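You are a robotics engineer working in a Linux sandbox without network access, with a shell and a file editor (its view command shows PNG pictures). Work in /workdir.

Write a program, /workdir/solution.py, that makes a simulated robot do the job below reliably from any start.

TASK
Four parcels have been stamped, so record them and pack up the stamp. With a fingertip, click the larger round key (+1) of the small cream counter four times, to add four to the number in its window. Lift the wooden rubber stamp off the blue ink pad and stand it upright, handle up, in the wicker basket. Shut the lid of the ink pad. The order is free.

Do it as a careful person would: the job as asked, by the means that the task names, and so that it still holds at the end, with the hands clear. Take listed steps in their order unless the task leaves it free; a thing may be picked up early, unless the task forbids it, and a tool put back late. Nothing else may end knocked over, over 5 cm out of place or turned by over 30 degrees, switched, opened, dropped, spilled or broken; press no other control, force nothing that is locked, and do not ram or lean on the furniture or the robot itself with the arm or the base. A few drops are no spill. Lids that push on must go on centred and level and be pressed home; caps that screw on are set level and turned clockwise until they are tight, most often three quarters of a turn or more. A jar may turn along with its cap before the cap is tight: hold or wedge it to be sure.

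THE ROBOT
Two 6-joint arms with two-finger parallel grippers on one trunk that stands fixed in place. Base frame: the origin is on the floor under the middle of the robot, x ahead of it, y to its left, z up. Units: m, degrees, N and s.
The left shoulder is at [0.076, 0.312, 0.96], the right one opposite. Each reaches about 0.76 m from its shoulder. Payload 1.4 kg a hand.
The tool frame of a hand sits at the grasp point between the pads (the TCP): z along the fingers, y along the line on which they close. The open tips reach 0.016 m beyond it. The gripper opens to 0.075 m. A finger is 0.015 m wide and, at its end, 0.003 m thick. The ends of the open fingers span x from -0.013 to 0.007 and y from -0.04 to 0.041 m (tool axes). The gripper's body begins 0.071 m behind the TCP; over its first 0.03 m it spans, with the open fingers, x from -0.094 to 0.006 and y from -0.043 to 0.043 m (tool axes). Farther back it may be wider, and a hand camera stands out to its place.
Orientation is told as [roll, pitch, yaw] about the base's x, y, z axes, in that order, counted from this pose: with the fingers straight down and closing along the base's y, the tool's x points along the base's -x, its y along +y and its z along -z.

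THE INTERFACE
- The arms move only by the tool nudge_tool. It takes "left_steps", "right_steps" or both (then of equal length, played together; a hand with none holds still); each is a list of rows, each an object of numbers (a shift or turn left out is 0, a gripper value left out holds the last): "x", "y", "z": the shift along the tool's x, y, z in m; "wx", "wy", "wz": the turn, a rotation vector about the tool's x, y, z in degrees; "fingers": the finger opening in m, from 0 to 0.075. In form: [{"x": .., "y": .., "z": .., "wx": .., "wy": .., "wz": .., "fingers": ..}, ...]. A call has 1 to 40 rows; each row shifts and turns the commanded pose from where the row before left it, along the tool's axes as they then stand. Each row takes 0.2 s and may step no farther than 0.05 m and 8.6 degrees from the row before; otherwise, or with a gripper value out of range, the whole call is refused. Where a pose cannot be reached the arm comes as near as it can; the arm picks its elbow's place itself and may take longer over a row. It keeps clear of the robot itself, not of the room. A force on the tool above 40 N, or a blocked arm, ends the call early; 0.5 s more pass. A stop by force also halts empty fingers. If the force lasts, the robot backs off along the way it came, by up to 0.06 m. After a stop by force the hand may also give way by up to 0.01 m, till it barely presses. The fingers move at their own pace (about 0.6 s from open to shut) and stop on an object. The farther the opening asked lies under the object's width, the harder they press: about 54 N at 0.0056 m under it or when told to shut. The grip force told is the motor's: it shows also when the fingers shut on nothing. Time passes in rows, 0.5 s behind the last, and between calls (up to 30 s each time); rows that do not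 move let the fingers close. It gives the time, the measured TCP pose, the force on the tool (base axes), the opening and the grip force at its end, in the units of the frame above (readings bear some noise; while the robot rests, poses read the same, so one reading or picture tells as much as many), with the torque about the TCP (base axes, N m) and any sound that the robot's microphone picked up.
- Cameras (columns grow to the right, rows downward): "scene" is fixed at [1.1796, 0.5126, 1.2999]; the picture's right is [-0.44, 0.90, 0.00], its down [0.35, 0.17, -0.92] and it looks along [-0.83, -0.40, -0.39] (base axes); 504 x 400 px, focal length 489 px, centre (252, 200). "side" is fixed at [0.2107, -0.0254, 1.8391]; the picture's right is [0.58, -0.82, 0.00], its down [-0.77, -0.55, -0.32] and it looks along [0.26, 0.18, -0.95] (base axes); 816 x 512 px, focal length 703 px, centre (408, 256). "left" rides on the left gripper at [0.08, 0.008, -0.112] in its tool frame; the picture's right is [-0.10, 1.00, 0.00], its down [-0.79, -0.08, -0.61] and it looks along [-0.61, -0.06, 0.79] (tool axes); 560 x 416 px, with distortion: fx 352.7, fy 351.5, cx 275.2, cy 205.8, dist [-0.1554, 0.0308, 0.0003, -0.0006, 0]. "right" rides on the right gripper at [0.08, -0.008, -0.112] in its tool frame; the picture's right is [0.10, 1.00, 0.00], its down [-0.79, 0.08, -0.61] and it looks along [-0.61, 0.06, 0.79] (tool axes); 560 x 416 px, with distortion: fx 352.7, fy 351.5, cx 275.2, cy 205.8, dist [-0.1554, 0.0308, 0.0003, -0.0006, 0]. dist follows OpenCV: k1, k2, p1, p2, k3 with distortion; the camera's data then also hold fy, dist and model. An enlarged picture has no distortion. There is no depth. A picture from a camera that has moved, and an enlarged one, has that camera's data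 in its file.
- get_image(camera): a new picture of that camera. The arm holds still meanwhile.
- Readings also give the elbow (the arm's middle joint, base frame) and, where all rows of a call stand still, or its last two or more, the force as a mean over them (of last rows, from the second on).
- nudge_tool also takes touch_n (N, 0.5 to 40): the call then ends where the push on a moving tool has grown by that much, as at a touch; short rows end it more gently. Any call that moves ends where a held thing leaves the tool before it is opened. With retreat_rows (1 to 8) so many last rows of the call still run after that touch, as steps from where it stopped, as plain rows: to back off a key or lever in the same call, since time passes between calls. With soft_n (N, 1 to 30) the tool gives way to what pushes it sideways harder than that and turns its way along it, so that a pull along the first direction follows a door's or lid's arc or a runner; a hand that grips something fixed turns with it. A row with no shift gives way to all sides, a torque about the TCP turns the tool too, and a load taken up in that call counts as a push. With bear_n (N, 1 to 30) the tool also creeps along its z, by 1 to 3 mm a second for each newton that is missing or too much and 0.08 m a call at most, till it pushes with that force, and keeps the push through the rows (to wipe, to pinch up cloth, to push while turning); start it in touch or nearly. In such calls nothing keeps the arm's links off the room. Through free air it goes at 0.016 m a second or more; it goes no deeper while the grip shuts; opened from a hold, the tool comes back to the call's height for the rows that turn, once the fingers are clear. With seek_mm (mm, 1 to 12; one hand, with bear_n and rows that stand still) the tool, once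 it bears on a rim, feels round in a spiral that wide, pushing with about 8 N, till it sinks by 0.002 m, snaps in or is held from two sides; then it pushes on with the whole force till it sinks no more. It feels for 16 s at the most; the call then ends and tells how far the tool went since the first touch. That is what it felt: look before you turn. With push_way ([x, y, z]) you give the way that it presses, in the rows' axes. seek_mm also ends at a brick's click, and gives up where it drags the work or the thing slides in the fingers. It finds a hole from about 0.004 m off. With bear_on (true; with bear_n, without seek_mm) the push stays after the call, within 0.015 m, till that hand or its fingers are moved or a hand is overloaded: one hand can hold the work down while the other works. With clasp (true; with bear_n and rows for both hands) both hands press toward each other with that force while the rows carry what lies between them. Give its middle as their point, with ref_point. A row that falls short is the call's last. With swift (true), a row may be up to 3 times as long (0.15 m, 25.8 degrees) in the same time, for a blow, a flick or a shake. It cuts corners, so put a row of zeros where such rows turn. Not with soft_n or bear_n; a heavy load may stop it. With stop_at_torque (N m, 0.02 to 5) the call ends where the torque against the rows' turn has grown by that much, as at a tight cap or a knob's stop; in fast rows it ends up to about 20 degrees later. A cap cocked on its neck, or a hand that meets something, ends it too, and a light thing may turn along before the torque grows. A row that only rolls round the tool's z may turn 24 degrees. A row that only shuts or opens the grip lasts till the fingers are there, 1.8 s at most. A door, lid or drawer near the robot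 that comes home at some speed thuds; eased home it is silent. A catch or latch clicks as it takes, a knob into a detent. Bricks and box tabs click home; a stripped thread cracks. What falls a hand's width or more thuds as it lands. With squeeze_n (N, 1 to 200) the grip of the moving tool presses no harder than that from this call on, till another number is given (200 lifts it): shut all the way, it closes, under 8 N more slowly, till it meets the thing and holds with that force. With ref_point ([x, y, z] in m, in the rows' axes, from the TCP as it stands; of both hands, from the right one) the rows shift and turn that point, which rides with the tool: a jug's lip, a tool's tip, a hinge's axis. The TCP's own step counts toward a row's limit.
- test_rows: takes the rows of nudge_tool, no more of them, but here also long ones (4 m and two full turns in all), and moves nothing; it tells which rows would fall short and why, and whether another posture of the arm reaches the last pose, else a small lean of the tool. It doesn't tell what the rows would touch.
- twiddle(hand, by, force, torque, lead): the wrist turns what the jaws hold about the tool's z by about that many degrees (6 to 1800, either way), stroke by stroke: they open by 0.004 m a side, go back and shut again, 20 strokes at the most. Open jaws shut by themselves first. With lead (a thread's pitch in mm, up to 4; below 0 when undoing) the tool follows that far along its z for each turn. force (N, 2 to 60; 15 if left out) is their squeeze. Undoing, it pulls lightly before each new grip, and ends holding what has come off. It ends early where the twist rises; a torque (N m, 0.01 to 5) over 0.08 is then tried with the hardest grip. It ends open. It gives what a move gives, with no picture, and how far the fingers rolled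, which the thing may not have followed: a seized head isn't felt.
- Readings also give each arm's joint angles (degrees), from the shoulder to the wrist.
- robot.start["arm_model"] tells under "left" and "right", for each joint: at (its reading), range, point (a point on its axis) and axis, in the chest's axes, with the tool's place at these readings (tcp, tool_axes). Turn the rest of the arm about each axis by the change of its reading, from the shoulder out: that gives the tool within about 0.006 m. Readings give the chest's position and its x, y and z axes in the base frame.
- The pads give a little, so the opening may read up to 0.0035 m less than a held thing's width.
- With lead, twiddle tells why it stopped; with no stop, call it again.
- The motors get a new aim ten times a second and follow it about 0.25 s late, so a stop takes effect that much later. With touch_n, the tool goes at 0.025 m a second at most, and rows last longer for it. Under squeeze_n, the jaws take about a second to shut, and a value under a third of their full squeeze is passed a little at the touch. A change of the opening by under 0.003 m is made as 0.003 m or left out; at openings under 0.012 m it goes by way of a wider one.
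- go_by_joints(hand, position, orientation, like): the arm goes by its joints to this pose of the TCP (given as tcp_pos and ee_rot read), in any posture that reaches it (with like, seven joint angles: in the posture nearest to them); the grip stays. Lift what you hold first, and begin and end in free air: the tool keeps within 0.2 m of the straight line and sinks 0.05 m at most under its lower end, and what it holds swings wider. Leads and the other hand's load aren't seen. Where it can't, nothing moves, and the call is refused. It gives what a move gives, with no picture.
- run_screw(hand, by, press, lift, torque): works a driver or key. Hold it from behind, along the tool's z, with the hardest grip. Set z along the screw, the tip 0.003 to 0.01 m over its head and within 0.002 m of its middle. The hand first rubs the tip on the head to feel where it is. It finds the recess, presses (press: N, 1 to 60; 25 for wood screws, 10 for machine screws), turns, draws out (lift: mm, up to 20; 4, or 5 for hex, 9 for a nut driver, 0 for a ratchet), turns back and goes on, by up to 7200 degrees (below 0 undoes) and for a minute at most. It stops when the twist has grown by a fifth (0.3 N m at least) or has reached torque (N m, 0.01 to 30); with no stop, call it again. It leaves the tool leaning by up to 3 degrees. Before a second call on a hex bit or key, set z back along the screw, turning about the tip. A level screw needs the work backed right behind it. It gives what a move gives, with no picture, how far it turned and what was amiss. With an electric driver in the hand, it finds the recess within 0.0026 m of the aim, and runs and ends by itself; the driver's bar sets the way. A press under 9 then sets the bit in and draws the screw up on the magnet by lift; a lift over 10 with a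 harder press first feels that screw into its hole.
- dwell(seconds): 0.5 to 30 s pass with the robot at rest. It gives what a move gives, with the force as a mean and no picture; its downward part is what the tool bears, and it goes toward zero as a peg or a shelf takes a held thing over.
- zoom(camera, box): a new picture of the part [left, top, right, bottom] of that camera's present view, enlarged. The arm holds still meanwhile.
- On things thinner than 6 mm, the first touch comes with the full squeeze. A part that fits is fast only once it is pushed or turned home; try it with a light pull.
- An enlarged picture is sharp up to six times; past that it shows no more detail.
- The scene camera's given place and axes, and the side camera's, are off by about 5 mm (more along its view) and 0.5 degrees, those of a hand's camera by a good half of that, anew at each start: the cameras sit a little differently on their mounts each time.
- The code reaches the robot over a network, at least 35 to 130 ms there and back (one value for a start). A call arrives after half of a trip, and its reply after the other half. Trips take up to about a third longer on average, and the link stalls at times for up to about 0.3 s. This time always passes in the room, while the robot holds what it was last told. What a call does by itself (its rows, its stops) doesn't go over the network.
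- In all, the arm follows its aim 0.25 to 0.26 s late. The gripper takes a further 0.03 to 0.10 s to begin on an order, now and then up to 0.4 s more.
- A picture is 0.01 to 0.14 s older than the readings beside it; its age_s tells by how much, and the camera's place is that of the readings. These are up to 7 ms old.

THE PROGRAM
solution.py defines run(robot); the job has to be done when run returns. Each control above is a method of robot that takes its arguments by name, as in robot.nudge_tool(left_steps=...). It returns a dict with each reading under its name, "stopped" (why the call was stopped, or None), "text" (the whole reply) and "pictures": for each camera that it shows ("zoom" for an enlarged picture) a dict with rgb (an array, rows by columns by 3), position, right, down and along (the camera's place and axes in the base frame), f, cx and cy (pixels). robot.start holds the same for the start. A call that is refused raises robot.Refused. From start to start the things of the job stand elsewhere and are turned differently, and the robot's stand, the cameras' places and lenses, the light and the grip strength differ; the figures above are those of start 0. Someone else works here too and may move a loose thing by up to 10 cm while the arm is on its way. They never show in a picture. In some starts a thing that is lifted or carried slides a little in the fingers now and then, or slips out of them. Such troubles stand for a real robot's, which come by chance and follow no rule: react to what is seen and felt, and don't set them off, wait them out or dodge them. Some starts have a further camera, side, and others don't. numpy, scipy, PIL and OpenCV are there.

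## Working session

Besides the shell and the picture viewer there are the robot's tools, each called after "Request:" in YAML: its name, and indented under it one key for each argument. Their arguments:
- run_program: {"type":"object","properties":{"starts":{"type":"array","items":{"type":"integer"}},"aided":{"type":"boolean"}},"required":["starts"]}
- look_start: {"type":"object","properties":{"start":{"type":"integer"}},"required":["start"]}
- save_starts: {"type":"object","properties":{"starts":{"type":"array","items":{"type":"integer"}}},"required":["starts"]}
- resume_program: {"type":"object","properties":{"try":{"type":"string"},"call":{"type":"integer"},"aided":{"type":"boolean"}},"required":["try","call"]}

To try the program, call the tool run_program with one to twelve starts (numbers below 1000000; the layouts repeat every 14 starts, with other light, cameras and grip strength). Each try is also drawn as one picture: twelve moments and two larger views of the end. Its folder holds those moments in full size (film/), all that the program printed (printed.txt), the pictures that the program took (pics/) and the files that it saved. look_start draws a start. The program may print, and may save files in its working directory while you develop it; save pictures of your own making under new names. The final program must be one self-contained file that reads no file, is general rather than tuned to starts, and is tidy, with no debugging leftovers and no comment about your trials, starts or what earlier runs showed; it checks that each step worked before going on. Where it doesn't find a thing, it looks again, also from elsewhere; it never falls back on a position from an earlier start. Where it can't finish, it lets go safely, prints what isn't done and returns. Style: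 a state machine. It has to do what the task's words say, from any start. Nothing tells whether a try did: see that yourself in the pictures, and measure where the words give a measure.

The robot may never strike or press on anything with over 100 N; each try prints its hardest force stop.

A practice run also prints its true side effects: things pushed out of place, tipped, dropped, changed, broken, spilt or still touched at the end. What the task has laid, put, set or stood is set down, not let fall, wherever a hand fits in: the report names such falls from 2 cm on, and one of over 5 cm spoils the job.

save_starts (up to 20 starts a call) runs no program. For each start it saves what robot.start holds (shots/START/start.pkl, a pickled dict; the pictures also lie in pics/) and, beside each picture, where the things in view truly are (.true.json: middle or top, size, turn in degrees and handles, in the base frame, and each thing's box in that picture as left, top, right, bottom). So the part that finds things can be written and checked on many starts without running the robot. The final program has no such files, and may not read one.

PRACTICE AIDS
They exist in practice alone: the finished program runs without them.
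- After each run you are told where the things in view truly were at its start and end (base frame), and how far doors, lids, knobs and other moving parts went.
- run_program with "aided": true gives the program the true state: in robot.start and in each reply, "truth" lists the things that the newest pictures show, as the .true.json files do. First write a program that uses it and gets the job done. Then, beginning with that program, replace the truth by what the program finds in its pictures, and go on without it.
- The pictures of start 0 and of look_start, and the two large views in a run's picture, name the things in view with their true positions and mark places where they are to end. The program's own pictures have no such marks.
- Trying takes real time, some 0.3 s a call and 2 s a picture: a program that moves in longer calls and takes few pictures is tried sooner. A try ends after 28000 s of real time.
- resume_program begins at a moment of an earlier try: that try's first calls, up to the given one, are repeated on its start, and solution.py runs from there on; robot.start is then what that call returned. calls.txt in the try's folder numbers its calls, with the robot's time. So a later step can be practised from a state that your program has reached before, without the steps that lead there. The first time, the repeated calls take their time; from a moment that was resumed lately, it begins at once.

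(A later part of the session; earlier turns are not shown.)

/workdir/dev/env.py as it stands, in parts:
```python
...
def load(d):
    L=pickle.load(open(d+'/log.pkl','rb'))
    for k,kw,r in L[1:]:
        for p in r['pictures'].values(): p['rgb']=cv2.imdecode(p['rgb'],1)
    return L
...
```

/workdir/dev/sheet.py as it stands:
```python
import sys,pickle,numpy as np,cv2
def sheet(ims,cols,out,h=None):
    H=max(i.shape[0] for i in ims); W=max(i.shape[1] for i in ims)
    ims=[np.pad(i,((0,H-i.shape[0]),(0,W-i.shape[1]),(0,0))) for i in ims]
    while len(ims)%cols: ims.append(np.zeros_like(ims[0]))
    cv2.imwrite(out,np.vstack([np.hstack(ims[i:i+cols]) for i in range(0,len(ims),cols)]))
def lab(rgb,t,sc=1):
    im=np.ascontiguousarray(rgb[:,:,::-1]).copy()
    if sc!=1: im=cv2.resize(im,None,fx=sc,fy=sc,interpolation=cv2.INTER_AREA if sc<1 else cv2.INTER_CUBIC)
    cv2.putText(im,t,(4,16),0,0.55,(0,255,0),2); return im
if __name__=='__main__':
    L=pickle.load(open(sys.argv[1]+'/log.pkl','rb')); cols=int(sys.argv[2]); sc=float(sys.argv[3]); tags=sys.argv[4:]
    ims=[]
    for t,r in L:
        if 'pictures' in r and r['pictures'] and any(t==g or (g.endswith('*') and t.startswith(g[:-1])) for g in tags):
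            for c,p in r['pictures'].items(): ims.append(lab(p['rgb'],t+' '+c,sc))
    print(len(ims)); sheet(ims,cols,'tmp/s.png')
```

Request:
run_program:
  starts: [403767,361362,389279,731216,576279,67590,690787]

```text
start 403767: the program ran to its end; ended at 146 s after 104 calls; force stops 0; side effects: none; picture: runs/048_start403767/film.png
truly, at the start (base frame, m): row key of the counter middle [0.442, 0.258, 0.8], slid to -0.0 (shut 0.0, open 0.002); rubber stamp middle [0.43, -0.016, 0.831], turned -90.0 degrees; work basket top [0.427, -0.334, 0.788], turned 94.0 degrees; lid of the ink pad middle [0.481, -0.016, 0.822], turned to 105.1 degrees (shut 0.0, open 180.0); ink pad middle [0.43, -0.016, 0.786], turned -90.0 degrees; work basket middle [0.427, -0.334, 0.83], turned 94.0 degrees; zero key of the counter middle [0.436, 0.234, 0.8], slid to -0.0 (shut 0.0, open 0.002); row counter middle [0.46, 0.25, 0.79], turned -90.0 degrees; lever of the button press middle [0.643, 0.632, 1.087], turned to -0.0 degrees (shut 0.0, open 62.0)
truly, at the end (base frame, m): row key of the counter middle [0.441, 0.258, 0.8], slid to -0.0 (shut 0.0, open 0.002); rubber stamp middle [0.422, -0.338, 0.827], turned -109.0 degrees; work basket top [0.427, -0.334, 0.788], turned 94.0 degrees; lid of the ink pad middle [0.429, -0.017, 0.795], turned to -0.0 degrees (shut 0.0, open 180.0); work basket middle [0.427, -0.334, 0.83], turned 94.0 degrees; zero key of the counter middle [0.435, 0.234, 0.8], slid to -0.0 (shut 0.0, open 0.002); row counter middle [0.459, 0.25, 0.79], turned -90.0 degrees; lever of the button press middle [0.643, 0.632, 1.087], turned to -0.0 degrees (shut 0.0, open 62.0)
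truly, parts that move: row key of the counter slides from 0 (shut) to 2 (open) mm: -0 at the start, -0 to 1.2 on the way, -0 at the end; lid of the ink pad turns from 0 (shut) to 180 (open) degrees: 105.1 at the start, -0 to 105.1 on the way, -0 at the end; zero key of the counter slides from 0 (shut) to 2 (open) mm: -0 at the start, -0 to -0 on the way, -0 at the end; lever of the button press turns from 0 (shut) to 62 (open) degrees: -0 at the start, -0 to -0 on the way, -0 at the end; kitchen scale tare button slides from 0 (shut) to 2 (open) mm: -0 at the start, -0 to -0 on the way, -0 at the end
Done.

start 361362: the program ran to its end; ended at 150 s after 104 calls; force stops 0; side effects: none; picture: runs/048_start361362/film.png
truly, at the start (base frame, m): row key of the counter middle [0.492, 0.208, 0.8], slid to -0.0 (shut 0.0, open 0.002); rubber stamp middle [0.48, -0.125, 0.831], turned -90.0 degrees; work basket top [0.513, -0.512, 0.788], turned 110.0 degrees; lid of the ink pad middle [0.531, -0.125, 0.822], turned to 105.1 degrees (shut 0.0, open 180.0); zero key of the counter middle [0.486, 0.184, 0.8], slid to -0.0 (shut 0.0, open 0.002); row counter middle [0.51, 0.2, 0.79], turned -90.0 degrees; ink pad middle [0.48, -0.125, 0.786], turned -90.0 degrees; work basket middle [0.513, -0.512, 0.83], turned 110.0 degrees
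truly, at the end (base frame, m): row key of the counter middle [0.49, 0.208, 0.8], slid to -0.0 (shut 0.0, open 0.002); rubber stamp middle [0.508, -0.513, 0.827], turned -109.0 degrees; work basket top [0.513, -0.512, 0.788], turned 110.0 degrees; lid of the ink pad middle [0.48, -0.126, 0.795], turned to -0.0 degrees (shut 0.0, open 180.0); work basket middle [0.513, -0.512, 0.83], turned 110.0 degrees; zero key of the counter middle [0.484, 0.184, 0.8], slid to -0.0 (shut 0.0, open 0.002); row counter middle [0.508, 0.2, 0.79], turned -90.0 degrees; ink pad middle [0.48, -0.126, 0.786], turned -90.0 degrees
truly, parts that move: row key of the counter slides from 0 (shut) to 2 (open) mm: -0 at the start, -0 to 1.2 on the way, -0 at the end; lid of the ink pad turns from 0 (shut) to 180 (open) degrees: 105.1 at the start, -0 to 105.1 on the way, -0 at the end; zero key of the counter slides from 0 (shut) to 2 (open) mm: -0 at the start, -0 to -0 on the way, -0 at the end; kitchen scale tare button slides from 0 (shut) to 2 (open) mm: -0 at the start, -0 to -0 on the way, -0 at the end
Done.

start 389279: the program ran to its end; ended at 167 s after 116 calls; force stops 0; side effects: none; picture: runs/048_start389279/film.png
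truly, at the start (base frame, m): row key of the counter middle [0.492, 0.158, 0.8], slid to -0.0 (shut 0.0, open 0.002); rubber stamp middle [0.508, -0.02, 0.831], turned -90.0 degrees; work basket top [0.514, -0.266, 0.788], turned -61.0 degrees; lid of the ink pad middle [0.559, -0.02, 0.822], turned to 105.1 degrees (shut 0.0, open 180.0); work basket middle [0.514, -0.266, 0.83], turned -61.0 degrees; ink pad middle [0.508, -0.02, 0.786], turned -90.0 degrees; zero key of the counter middle [0.486, 0.134, 0.8], slid to -0.0 (shut 0.0, open 0.002); row counter middle [0.51, 0.15, 0.79], turned -90.0 degrees
truly, at the end (base frame, m): row key of the counter middle [0.491, 0.158, 0.8], slid to -0.0 (shut 0.0, open 0.002); rubber stamp middle [0.517, -0.266, 0.827], turned -89.0 degrees; work basket top [0.514, -0.266, 0.788], turned -61.0 degrees; lid of the ink pad middle [0.508, -0.02, 0.795], turned to -0.0 degrees (shut 0.0, open 180.0); work basket middle [0.514, -0.266, 0.83], turned -61.0 degrees; zero key of the counter middle [0.485, 0.134, 0.8], slid to -0.0 (shut 0.0, open 0.002); row counter middle [0.509, 0.15, 0.79], turned -90.0 degrees
truly, parts that move: row key of the counter slides from 0 (shut) to 2 (open) mm: -0 at the start, -0 to 1.1 on the way, -0 at the end; lid of the ink pad turns from 0 (shut) to 180 (open) degrees: 105.1 at the start, -0 to 105.1 on the way, -0 at the end; zero key of the counter slides from 0 (shut) to 2 (open) mm: -0 at the start, -0 to -0 on the way, -0 at the end; kitchen scale tare button slides from 0 (shut) to 2 (open) mm: -0 at the start, -0 to -0 on the way, -0 at the end; lever of the button press turns from 0 (shut) to 62 (open) degrees: -0 at the start, -0 to -0 on the way, -0 at the end
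Done.

start 731216: the program ran to its end; ended at 157 s after 117 calls; force stops 0; side effects: none; picture: runs/048_start731216/film.png
truly, at the start (base frame, m): row key of the counter middle [0.492, 0.208, 0.8], slid to -0.0 (shut 0.0, open 0.002); rubber stamp middle [0.48, 0.068, 0.831], turned -90.0 degrees; work basket top [0.508, -0.299, 0.788], turned 42.0 degrees; lid of the ink pad middle [0.531, 0.068, 0.822], turned to 105.1 degrees (shut 0.0, open 180.0); ink pad middle [0.48, 0.068, 0.786], turned -90.0 degrees; work basket middle [0.508, -0.299, 0.83], turned 42.0 degrees; zero key of the counter middle [0.486, 0.184, 0.8], slid to -0.0 (shut 0.0, open 0.002); row counter middle [0.51, 0.2, 0.79], turned -90.0 degrees
truly, at the end (base frame, m): row key of the counter middle [0.491, 0.208, 0.8], slid to -0.0 (shut 0.0, open 0.002); rubber stamp middle [0.501, -0.299, 0.827], turned -153.0 degrees; work basket top [0.508, -0.299, 0.788], turned 42.0 degrees; lid of the ink pad middle [0.48, 0.067, 0.795], turned to -0.0 degrees (shut 0.0, open 180.0); work basket middle [0.508, -0.299, 0.83], turned 42.0 degrees; zero key of the counter middle [0.485, 0.184, 0.8], slid to -0.0 (shut 0.0, open 0.002); row counter middle [0.509, 0.2, 0.79], turned -90.0 degrees; ink pad middle [0.48, 0.067, 0.786], turned -90.0 degrees
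truly, parts that move: row key of the counter slides from 0 (shut) to 2 (open) mm: -0 at the start, -0 to 1.1 on the way, -0 at the end; lid of the ink pad turns from 0 (shut) to 180 (open) degrees: 105.1 at the start, -0 to 105.1 on the way, -0 at the end; zero key of the counter slides from 0 (shut) to 2 (open) mm: -0 at the start, -0 to -0 on the way, -0 at the end; kitchen scale tare button slides from 0 (shut) to 2 (open) mm: -0 at the start, -0 to -0 on the way, -0 at the end
Done.

start 576279: the program ran to its end; ended at 180 s after 130 calls; force stops 0; side effects: none; picture: runs/048_start576279/film.png
truly, at the start (base frame, m): row key of the counter middle [0.542, 0.158, 0.8], slid to -0.0 (shut 0.0, open 0.002); rubber stamp middle [0.53, 0.053, 0.831], turned -90.0 degrees; work basket top [0.628, -0.212, 0.788], turned -80.0 degrees; lid of the ink pad middle [0.581, 0.053, 0.822], turned to 105.1 degrees (shut 0.0, open 180.0); ink pad middle [0.53, 0.053, 0.786], turned -90.0 degrees; work basket middle [0.628, -0.212, 0.83], turned -80.0 degrees; zero key of the counter middle [0.536, 0.134, 0.8], slid to -0.0 (shut 0.0, open 0.002)
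truly, at the end (base frame, m): row key of the counter middle [0.542, 0.158, 0.8], slid to -0.0 (shut 0.0, open 0.002); rubber stamp middle [0.628, -0.213, 0.827], turned -102.0 degrees; work basket top [0.628, -0.212, 0.788], turned -80.0 degrees; lid of the ink pad middle [0.531, 0.053, 0.795], turned to -0.0 degrees (shut 0.0, open 180.0); zero key of the counter middle [0.536, 0.134, 0.8], slid to -0.0 (shut 0.0, open 0.002); row counter middle [0.56, 0.15, 0.79], turned -90.0 degrees; work basket middle [0.628, -0.212, 0.83], turned -80.0 degrees
truly, parts that move: row key of the counter slides from 0 (shut) to 2 (open) mm: -0 at the start, -0 to 1.1 on the way, -0 at the end; lid of the ink pad turns from 0 (shut) to 180 (open) degrees: 105.1 at the start, -0 to 105.1 on the way, -0 at the end; zero key of the counter slides from 0 (shut) to 2 (open) mm: -0 at the start, -0 to -0 on the way, -0 at the end
Done.

start 67590: the program ran to its end; ended at 182 s after 128 calls; force stops 0; side effects: none; picture: runs/048_start67590/film.png
truly, at the start (base frame, m): row key of the counter middle [0.542, 0.258, 0.8], slid to -0.0 (shut 0.0, open 0.002); rubber stamp middle [0.53, 0.012, 0.831], turned -90.0 degrees; work basket top [0.599, -0.292, 0.788], turned 124.0 degrees; lid of the ink pad middle [0.581, 0.012, 0.822], turned to 105.1 degrees (shut 0.0, open 180.0); ink pad middle [0.53, 0.012, 0.786], turned -90.0 degrees; work basket middle [0.599, -0.292, 0.83], turned 124.0 degrees; zero key of the counter middle [0.536, 0.234, 0.8], slid to -0.0 (shut 0.0, open 0.002); row counter middle [0.56, 0.25, 0.79], turned -90.0 degrees
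truly, at the end (base frame, m): row key of the counter middle [0.542, 0.258, 0.8], slid to -0.0 (shut 0.0, open 0.002); rubber stamp middle [0.6, -0.292, 0.827], turned -91.0 degrees; work basket top [0.599, -0.292, 0.788], turned 124.0 degrees; lid of the ink pad middle [0.531, 0.011, 0.795], turned to -0.0 degrees (shut 0.0, open 180.0); zero key of the counter middle [0.536, 0.234, 0.8], slid to -0.0 (shut 0.0, open 0.002); work basket middle [0.599, -0.292, 0.83], turned 124.0 degrees; row counter middle [0.56, 0.25, 0.79], turned -90.0 degrees
truly, parts that move: row key of the counter slides from 0 (shut) to 2 (open) mm: -0 at the start, -0 to 1.1 on the way, -0 at the end; lid of the ink pad turns from 0 (shut) to 180 (open) degrees: 105.1 at the start, -0 to 105.1 on the way, -0 at the end; zero key of the counter slides from 0 (shut) to 2 (open) mm: -0 at the start, -0 to -0 on the way, -0 at the end; kitchen scale tare button slides from 0 (shut) to 2 (open) mm: -0 at the start, -0 to -0 on the way, -0 at the end
Done.

start 690787: the program ran to its end; ended at 146 s after 98 calls; force stops 0; side effects: none; picture: runs/048_start690787/film.png
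truly, at the start (base frame, m): row key of the counter middle [0.492, 0.158, 0.8], slid to -0.0 (shut 0.0, open 0.002); rubber stamp middle [0.429, -0.02, 0.831], turned -90.0 degrees; work basket top [0.547, -0.404, 0.788], turned -127.0 degrees; lid of the ink pad middle [0.48, -0.02, 0.822], turned to 105.1 degrees (shut 0.0, open 180.0); ink pad middle [0.429, -0.02, 0.786], turned -90.0 degrees; work basket middle [0.547, -0.404, 0.83], turned -127.0 degrees; zero key of the counter middle [0.486, 0.134, 0.8], slid to -0.0 (shut 0.0, open 0.002); row counter middle [0.51, 0.15, 0.79], turned -90.0 degrees
truly, at the end (base frame, m): row key of the counter middle [0.492, 0.158, 0.8], slid to -0.0 (shut 0.0, open 0.002); rubber stamp middle [0.543, -0.406, 0.827], turned -147.0 degrees; work basket top [0.547, -0.404, 0.788], turned -127.0 degrees; lid of the ink pad middle [0.428, -0.02, 0.795], turned to -0.0 degrees (shut 0.0, open 180.0); work basket middle [0.547, -0.404, 0.83], turned -127.0 degrees; zero key of the counter middle [0.486, 0.134, 0.8], slid to -0.0 (shut 0.0, open 0.002); row counter middle [0.51, 0.15, 0.79], turned -90.0 degrees
truly, parts that move: row key of the counter slides from 0 (shut) to 2 (open) mm: -0 at the start, -0 to 1 on the way, -0 at the end; lid of the ink pad turns from 0 (shut) to 180 (open) degrees: 105.1 at the start, -0 to 105.1 on the way, -0 at the end; zero key of the counter slides from 0 (shut) to 2 (open) mm: -0 at the start, -0 to -0 on the way, -0 at the end; kitchen scale tare button slides from 0 (shut) to 2 (open) mm: -0 at the start, -0 to -0 on the way, -0 at the end; lever of the button press turns from 0 (shut) to 62 (open) degrees: -0 at the start, -0 to -0 on the way, -0 at the end
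Done.
```

```bash
cd /workdir && export OMP_NUM_THREADS=1 OPENBLAS_NUM_THREADS=1 && cat dev/ends.py; python3 dev/ends.py 047; cp tmp/s.png tmp/ends047.png; python3 dev/ends.py 048; cp tmp/s.png tmp/ends048.png
```

```text
# python3 dev/ends.py RUNINDEX -> tmp/s.png : first and last zoom of the counter for each start
import sys,glob,cv2,os; sys.path.insert(0,'dev')
from sheet import sheet,lab
ims=[]
for d in sorted(glob.glob(f'runs/{sys.argv[1]}_*')):
    z=sorted(glob.glob(d+'/pics/*zoom*.png'))
    for f in (z[0],z[-1]):
        im=cv2.imread(f)[:,:,::-1]; ims.append(lab(cv2.resize(im[::-1,::-1].copy(),(224,166),interpolation=cv2.INTER_AREA),d.split('start')[1],1))
sheet(ims,6,'tmp/s.png')
```

View /workdir/tmp/ends047.png

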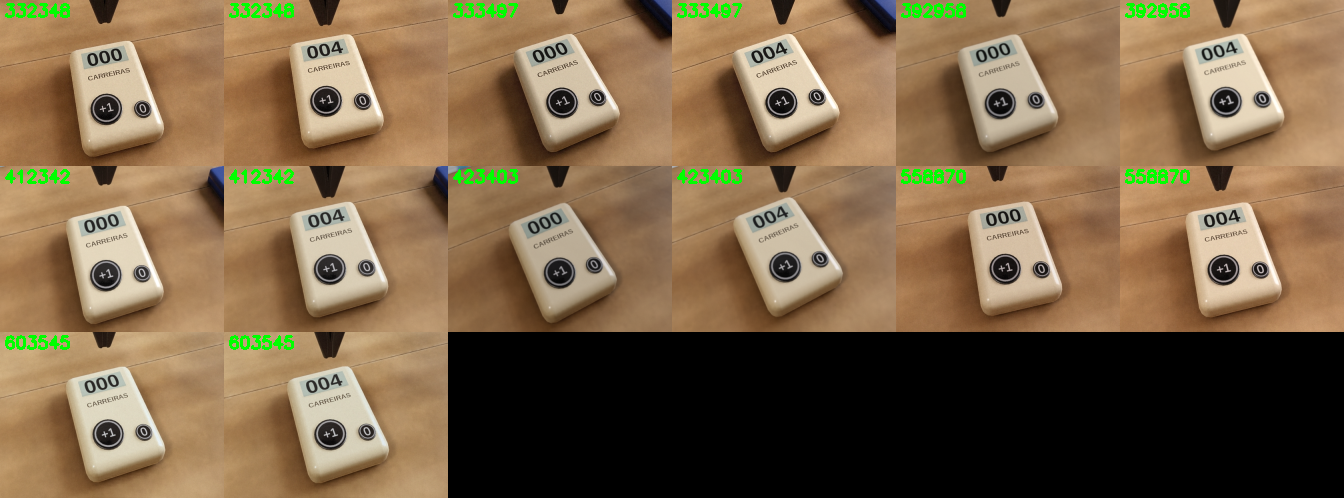

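View /workdir/tmp/ends048.png

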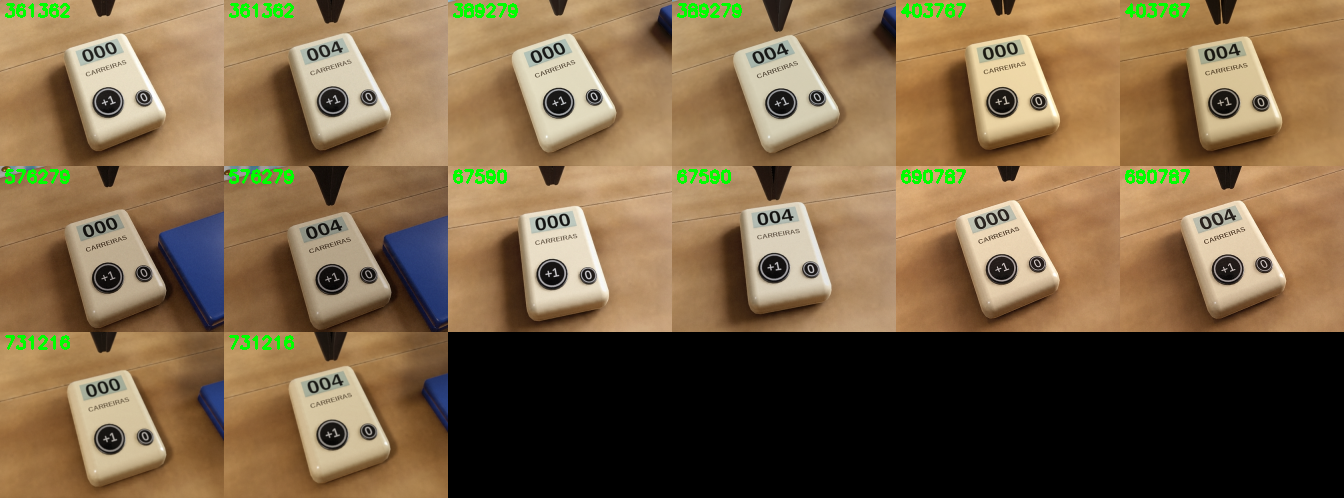

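```bash
cd /workdir && export OMP_NUM_THREADS=1 OPENBLAS_NUM_THREADS=1 && ls runs/047_start412342/pics | head -8; cat $(ls runs/047_start412342/pics/*right*.json | tail -1) | head -c 700; echo; python3 - <<'E'
import sys,glob,cv2,json,numpy as np; sys.path.insert(0,'dev')
from sheet import sheet,lab
S={412342:(.577,-.182),423403:(.404,-.364),332348:(.438,-.356),333497:(.464,-.167),558870:(.558,-.186),603545:(.43,-.176),392958:(.535,-.364),403767:(.422,-.338),361362:(.508,-.513),389279:(.517,-.266),731216:(.501,-.299),576279:(.628,-.213),67590:(.6,-.292),690787:(.543,-.406)}
ims=[]
for s,(x,y) in S.items():
    d=glob.glob(f'runs/04[78]_start{s}')[0]; best=None
    for f in sorted(glob.glob(d+'/pics/*right*.json')+glob.glob(d+'/pics/*left*.json')):
        j=json.load(open(f)); v=np.array([x,y,.827])-j['position']
        z=v@j['along']
        if z<.05: continue
        u=j['cx']+j['f']*(v@j['right'])/z; w=j['cy']+j['f']*(v@j['down'])/z
        if 180<u<380 and 90<w<330: best=f,u,w
    f,u,w=best; im=cv2.imread(f[:-5]+'.png')[:,:,::-1]
    c=cv2.getRectSubPix(np.ascontiguousarray(im),(260,200),(float(u),float(w)))
    ims.append(lab(c[::-1,::-1].copy(),str(s),1))
sheet(ims,5,'tmp/stamps.png')
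E
md5sum solution.py; cat src/*.py | md5sum
```

```text
000_left.json
000_left.png
000_right.json
000_right.png
000_scene.json
000_scene.png
000_side.json
000_side.png
{"position": [0.4426, -0.2213, 1.0266], "right": [-0.3169, 0.9476, -0.0402], "down": [0.497, 0.202, 0.8439], "along": [0.8078, 0.2476, -0.5349], "f": 352.7, "cx": 275.2, "cy": 205.8, "fy": 351.5, "dist": [-0.1554, 0.0308, 0.0003, -0.0006, 0], "model": "radial", "age_s": 0.118}
54b818695251e09251a620de4abc239f  solution.py
54b818695251e09251a620de4abc239f  -Traceback (most recent call last):
  File "<stdin>", line 13, in <module>
TypeError: cannot unpack non-iterable NoneType object
```

View /workdir/tmp/stamps.png

```text
The path /workdir/tmp/stamps.png does not exist. Please provide a valid path.
```

```bash
cd /workdir && ls runs/047_start412342/pics | grep png | tr '\n' ' '; echo; cat dev/raw.py; head -40 runs/047_start412342/calls.txt | cut -c1-100
```

```text
000_left.png 000_right.png 000_scene.png 000_side.png 005_right.png 008_right.png 010_right.png 012_right.png 015_right.png 018_right.png 025_right.png 030_right.png 037_right.png 041_right.png 044_right.png 060_right.png 065_left.png 069_left.png 076_left.png 080_left.png 096_left.png 098_left.png 100_left.png 104_zoom.png 110_zoom.png 116_zoom.png 126_zoom.png 128_zoom.png 137_zoom.png 139_zoom.png 147_zoom.png 149_zoom.png 158_zoom.png 
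# python3 dev/raw.py SCALE COLS rundir n,n,n  (numbers of the files in pics/)
import sys,glob,cv2; sys.path.insert(0,'dev')
from sheet import sheet,lab
ims=[]
for n in sys.argv[4].split(','):
    for f in sorted(glob.glob(f'runs/{sys.argv[3]}/pics/{int(n):03d}_*.png')):
        im=cv2.imread(f)[:,:,::-1].copy(); ims.append(lab(im,n,float(sys.argv[1])*560/im.shape[1]))
sheet(ims,int(sys.argv[2]),'tmp/s.png')
1 3.6 s nudge_tool
2 7.4 s nudge_tool
3 11.8 s nudge_tool
4 11.9 s get_image
5 13.5 s nudge_tool
6 13.6 s get_image
7 17.2 s nudge_tool
8 17.3 s get_image
9 18.5 s nudge_tool
10 18.6 s get_image
11 22.0 s nudge_tool
12 22.1 s get_image
13 25.1 s nudge_tool
14 25.1 s get_image
15 27.1 s nudge_tool
16 28.3 s nudge_tool
17 29.1 s nudge_tool
18 29.9 s nudge_tool
19 30.7 s nudge_tool
20 30.8 s get_image
21 32.4 s nudge_tool
22 33.1 s nudge_tool
23 34.0 s nudge_tool
24 34.8 s nudge_tool
25 34.9 s get_image
26 36.5 s nudge_tool
27 37.4 s nudge_tool
28 38.1 s nudge_tool
29 39.1 s nudge_tool
30 40.0 s nudge_tool
31 40.1 s get_image
32 42.6 s nudge_tool
33 45.1 s nudge_tool
34 45.2 s get_image
35 50.2 s nudge_tool
36 50.3 s get_image
37 53.4 s nudge_tool
38 54.6 s nudge_tool
39 55.4 s nudge_tool
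40 56.2 s nudge_tool
```

```bash
cd /workdir && export OMP_NUM_THREADS=1 OPENBLAS_NUM_THREADS=1 && python3 - <<'E'
import sys,glob,cv2,json,numpy as np; sys.path.insert(0,'dev')
from sheet import sheet,lab
S={412342:(.577,-.182),423403:(.404,-.364),332348:(.438,-.356),333497:(.464,-.167),558870:(.558,-.186),603545:(.43,-.176),392958:(.535,-.364),403767:(.422,-.338),361362:(.508,-.513),389279:(.517,-.266),731216:(.501,-.299),576279:(.628,-.213),67590:(.6,-.292),690787:(.543,-.406)}
ims=[]
for s,(x,y) in S.items():
    d=glob.glob(f'runs/04[78]_start{s}')[0]; best=None
    for f in sorted(glob.glob(d+'/pics/*right*.json')+glob.glob(d+'/pics/*left*.json')):
        j=json.load(open(f)); v=np.array([x,y,.827])-j['position']
        z=v@j['along']
        if z<.05: continue
        u=j['cx']+j['f']*(v@j['right'])/z; w=j['cy']+j['f']*(v@j['down'])/z
        if 190<u<370 and 20<w<330: best=f,u,w
    f,u,w=best; im=cv2.imread(f[:-5]+'.png')[:,:,::-1]
    c=cv2.getRectSubPix(np.ascontiguousarray(im),(260,200),(float(u),float(max(w,100))))
    ims.append(lab(c[::-1,::-1].copy(),str(s),1))
sheet(ims,5,'tmp/stamps.png')
E
```

```text
(no output)
```

View /workdir/tmp/stamps.png

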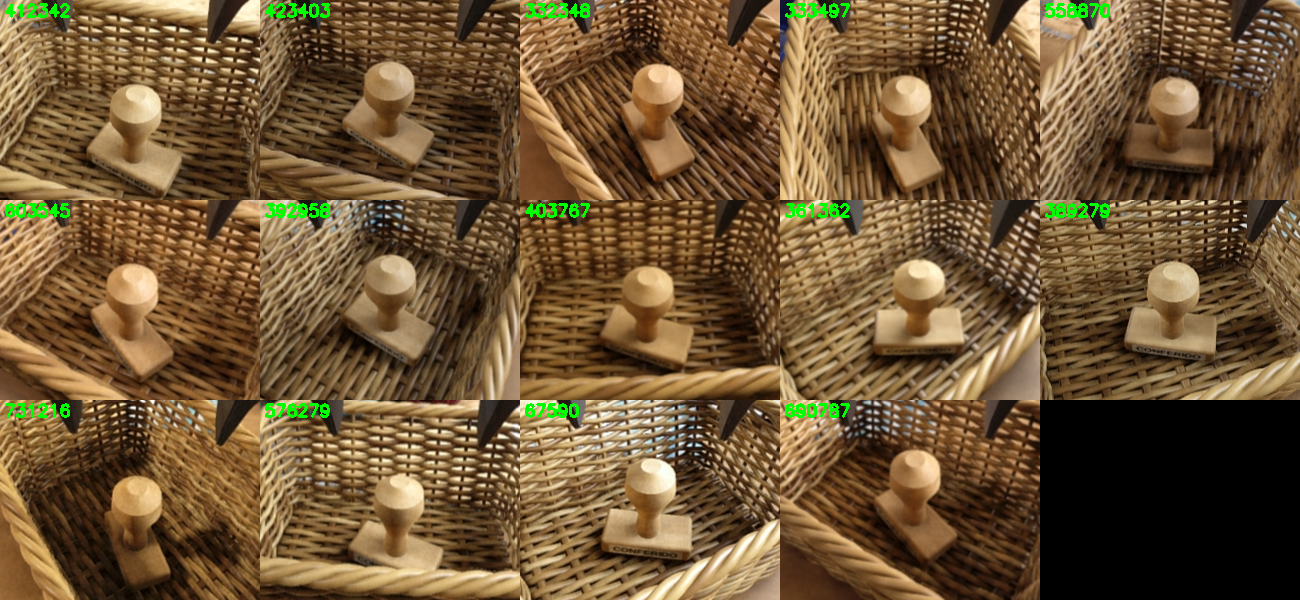

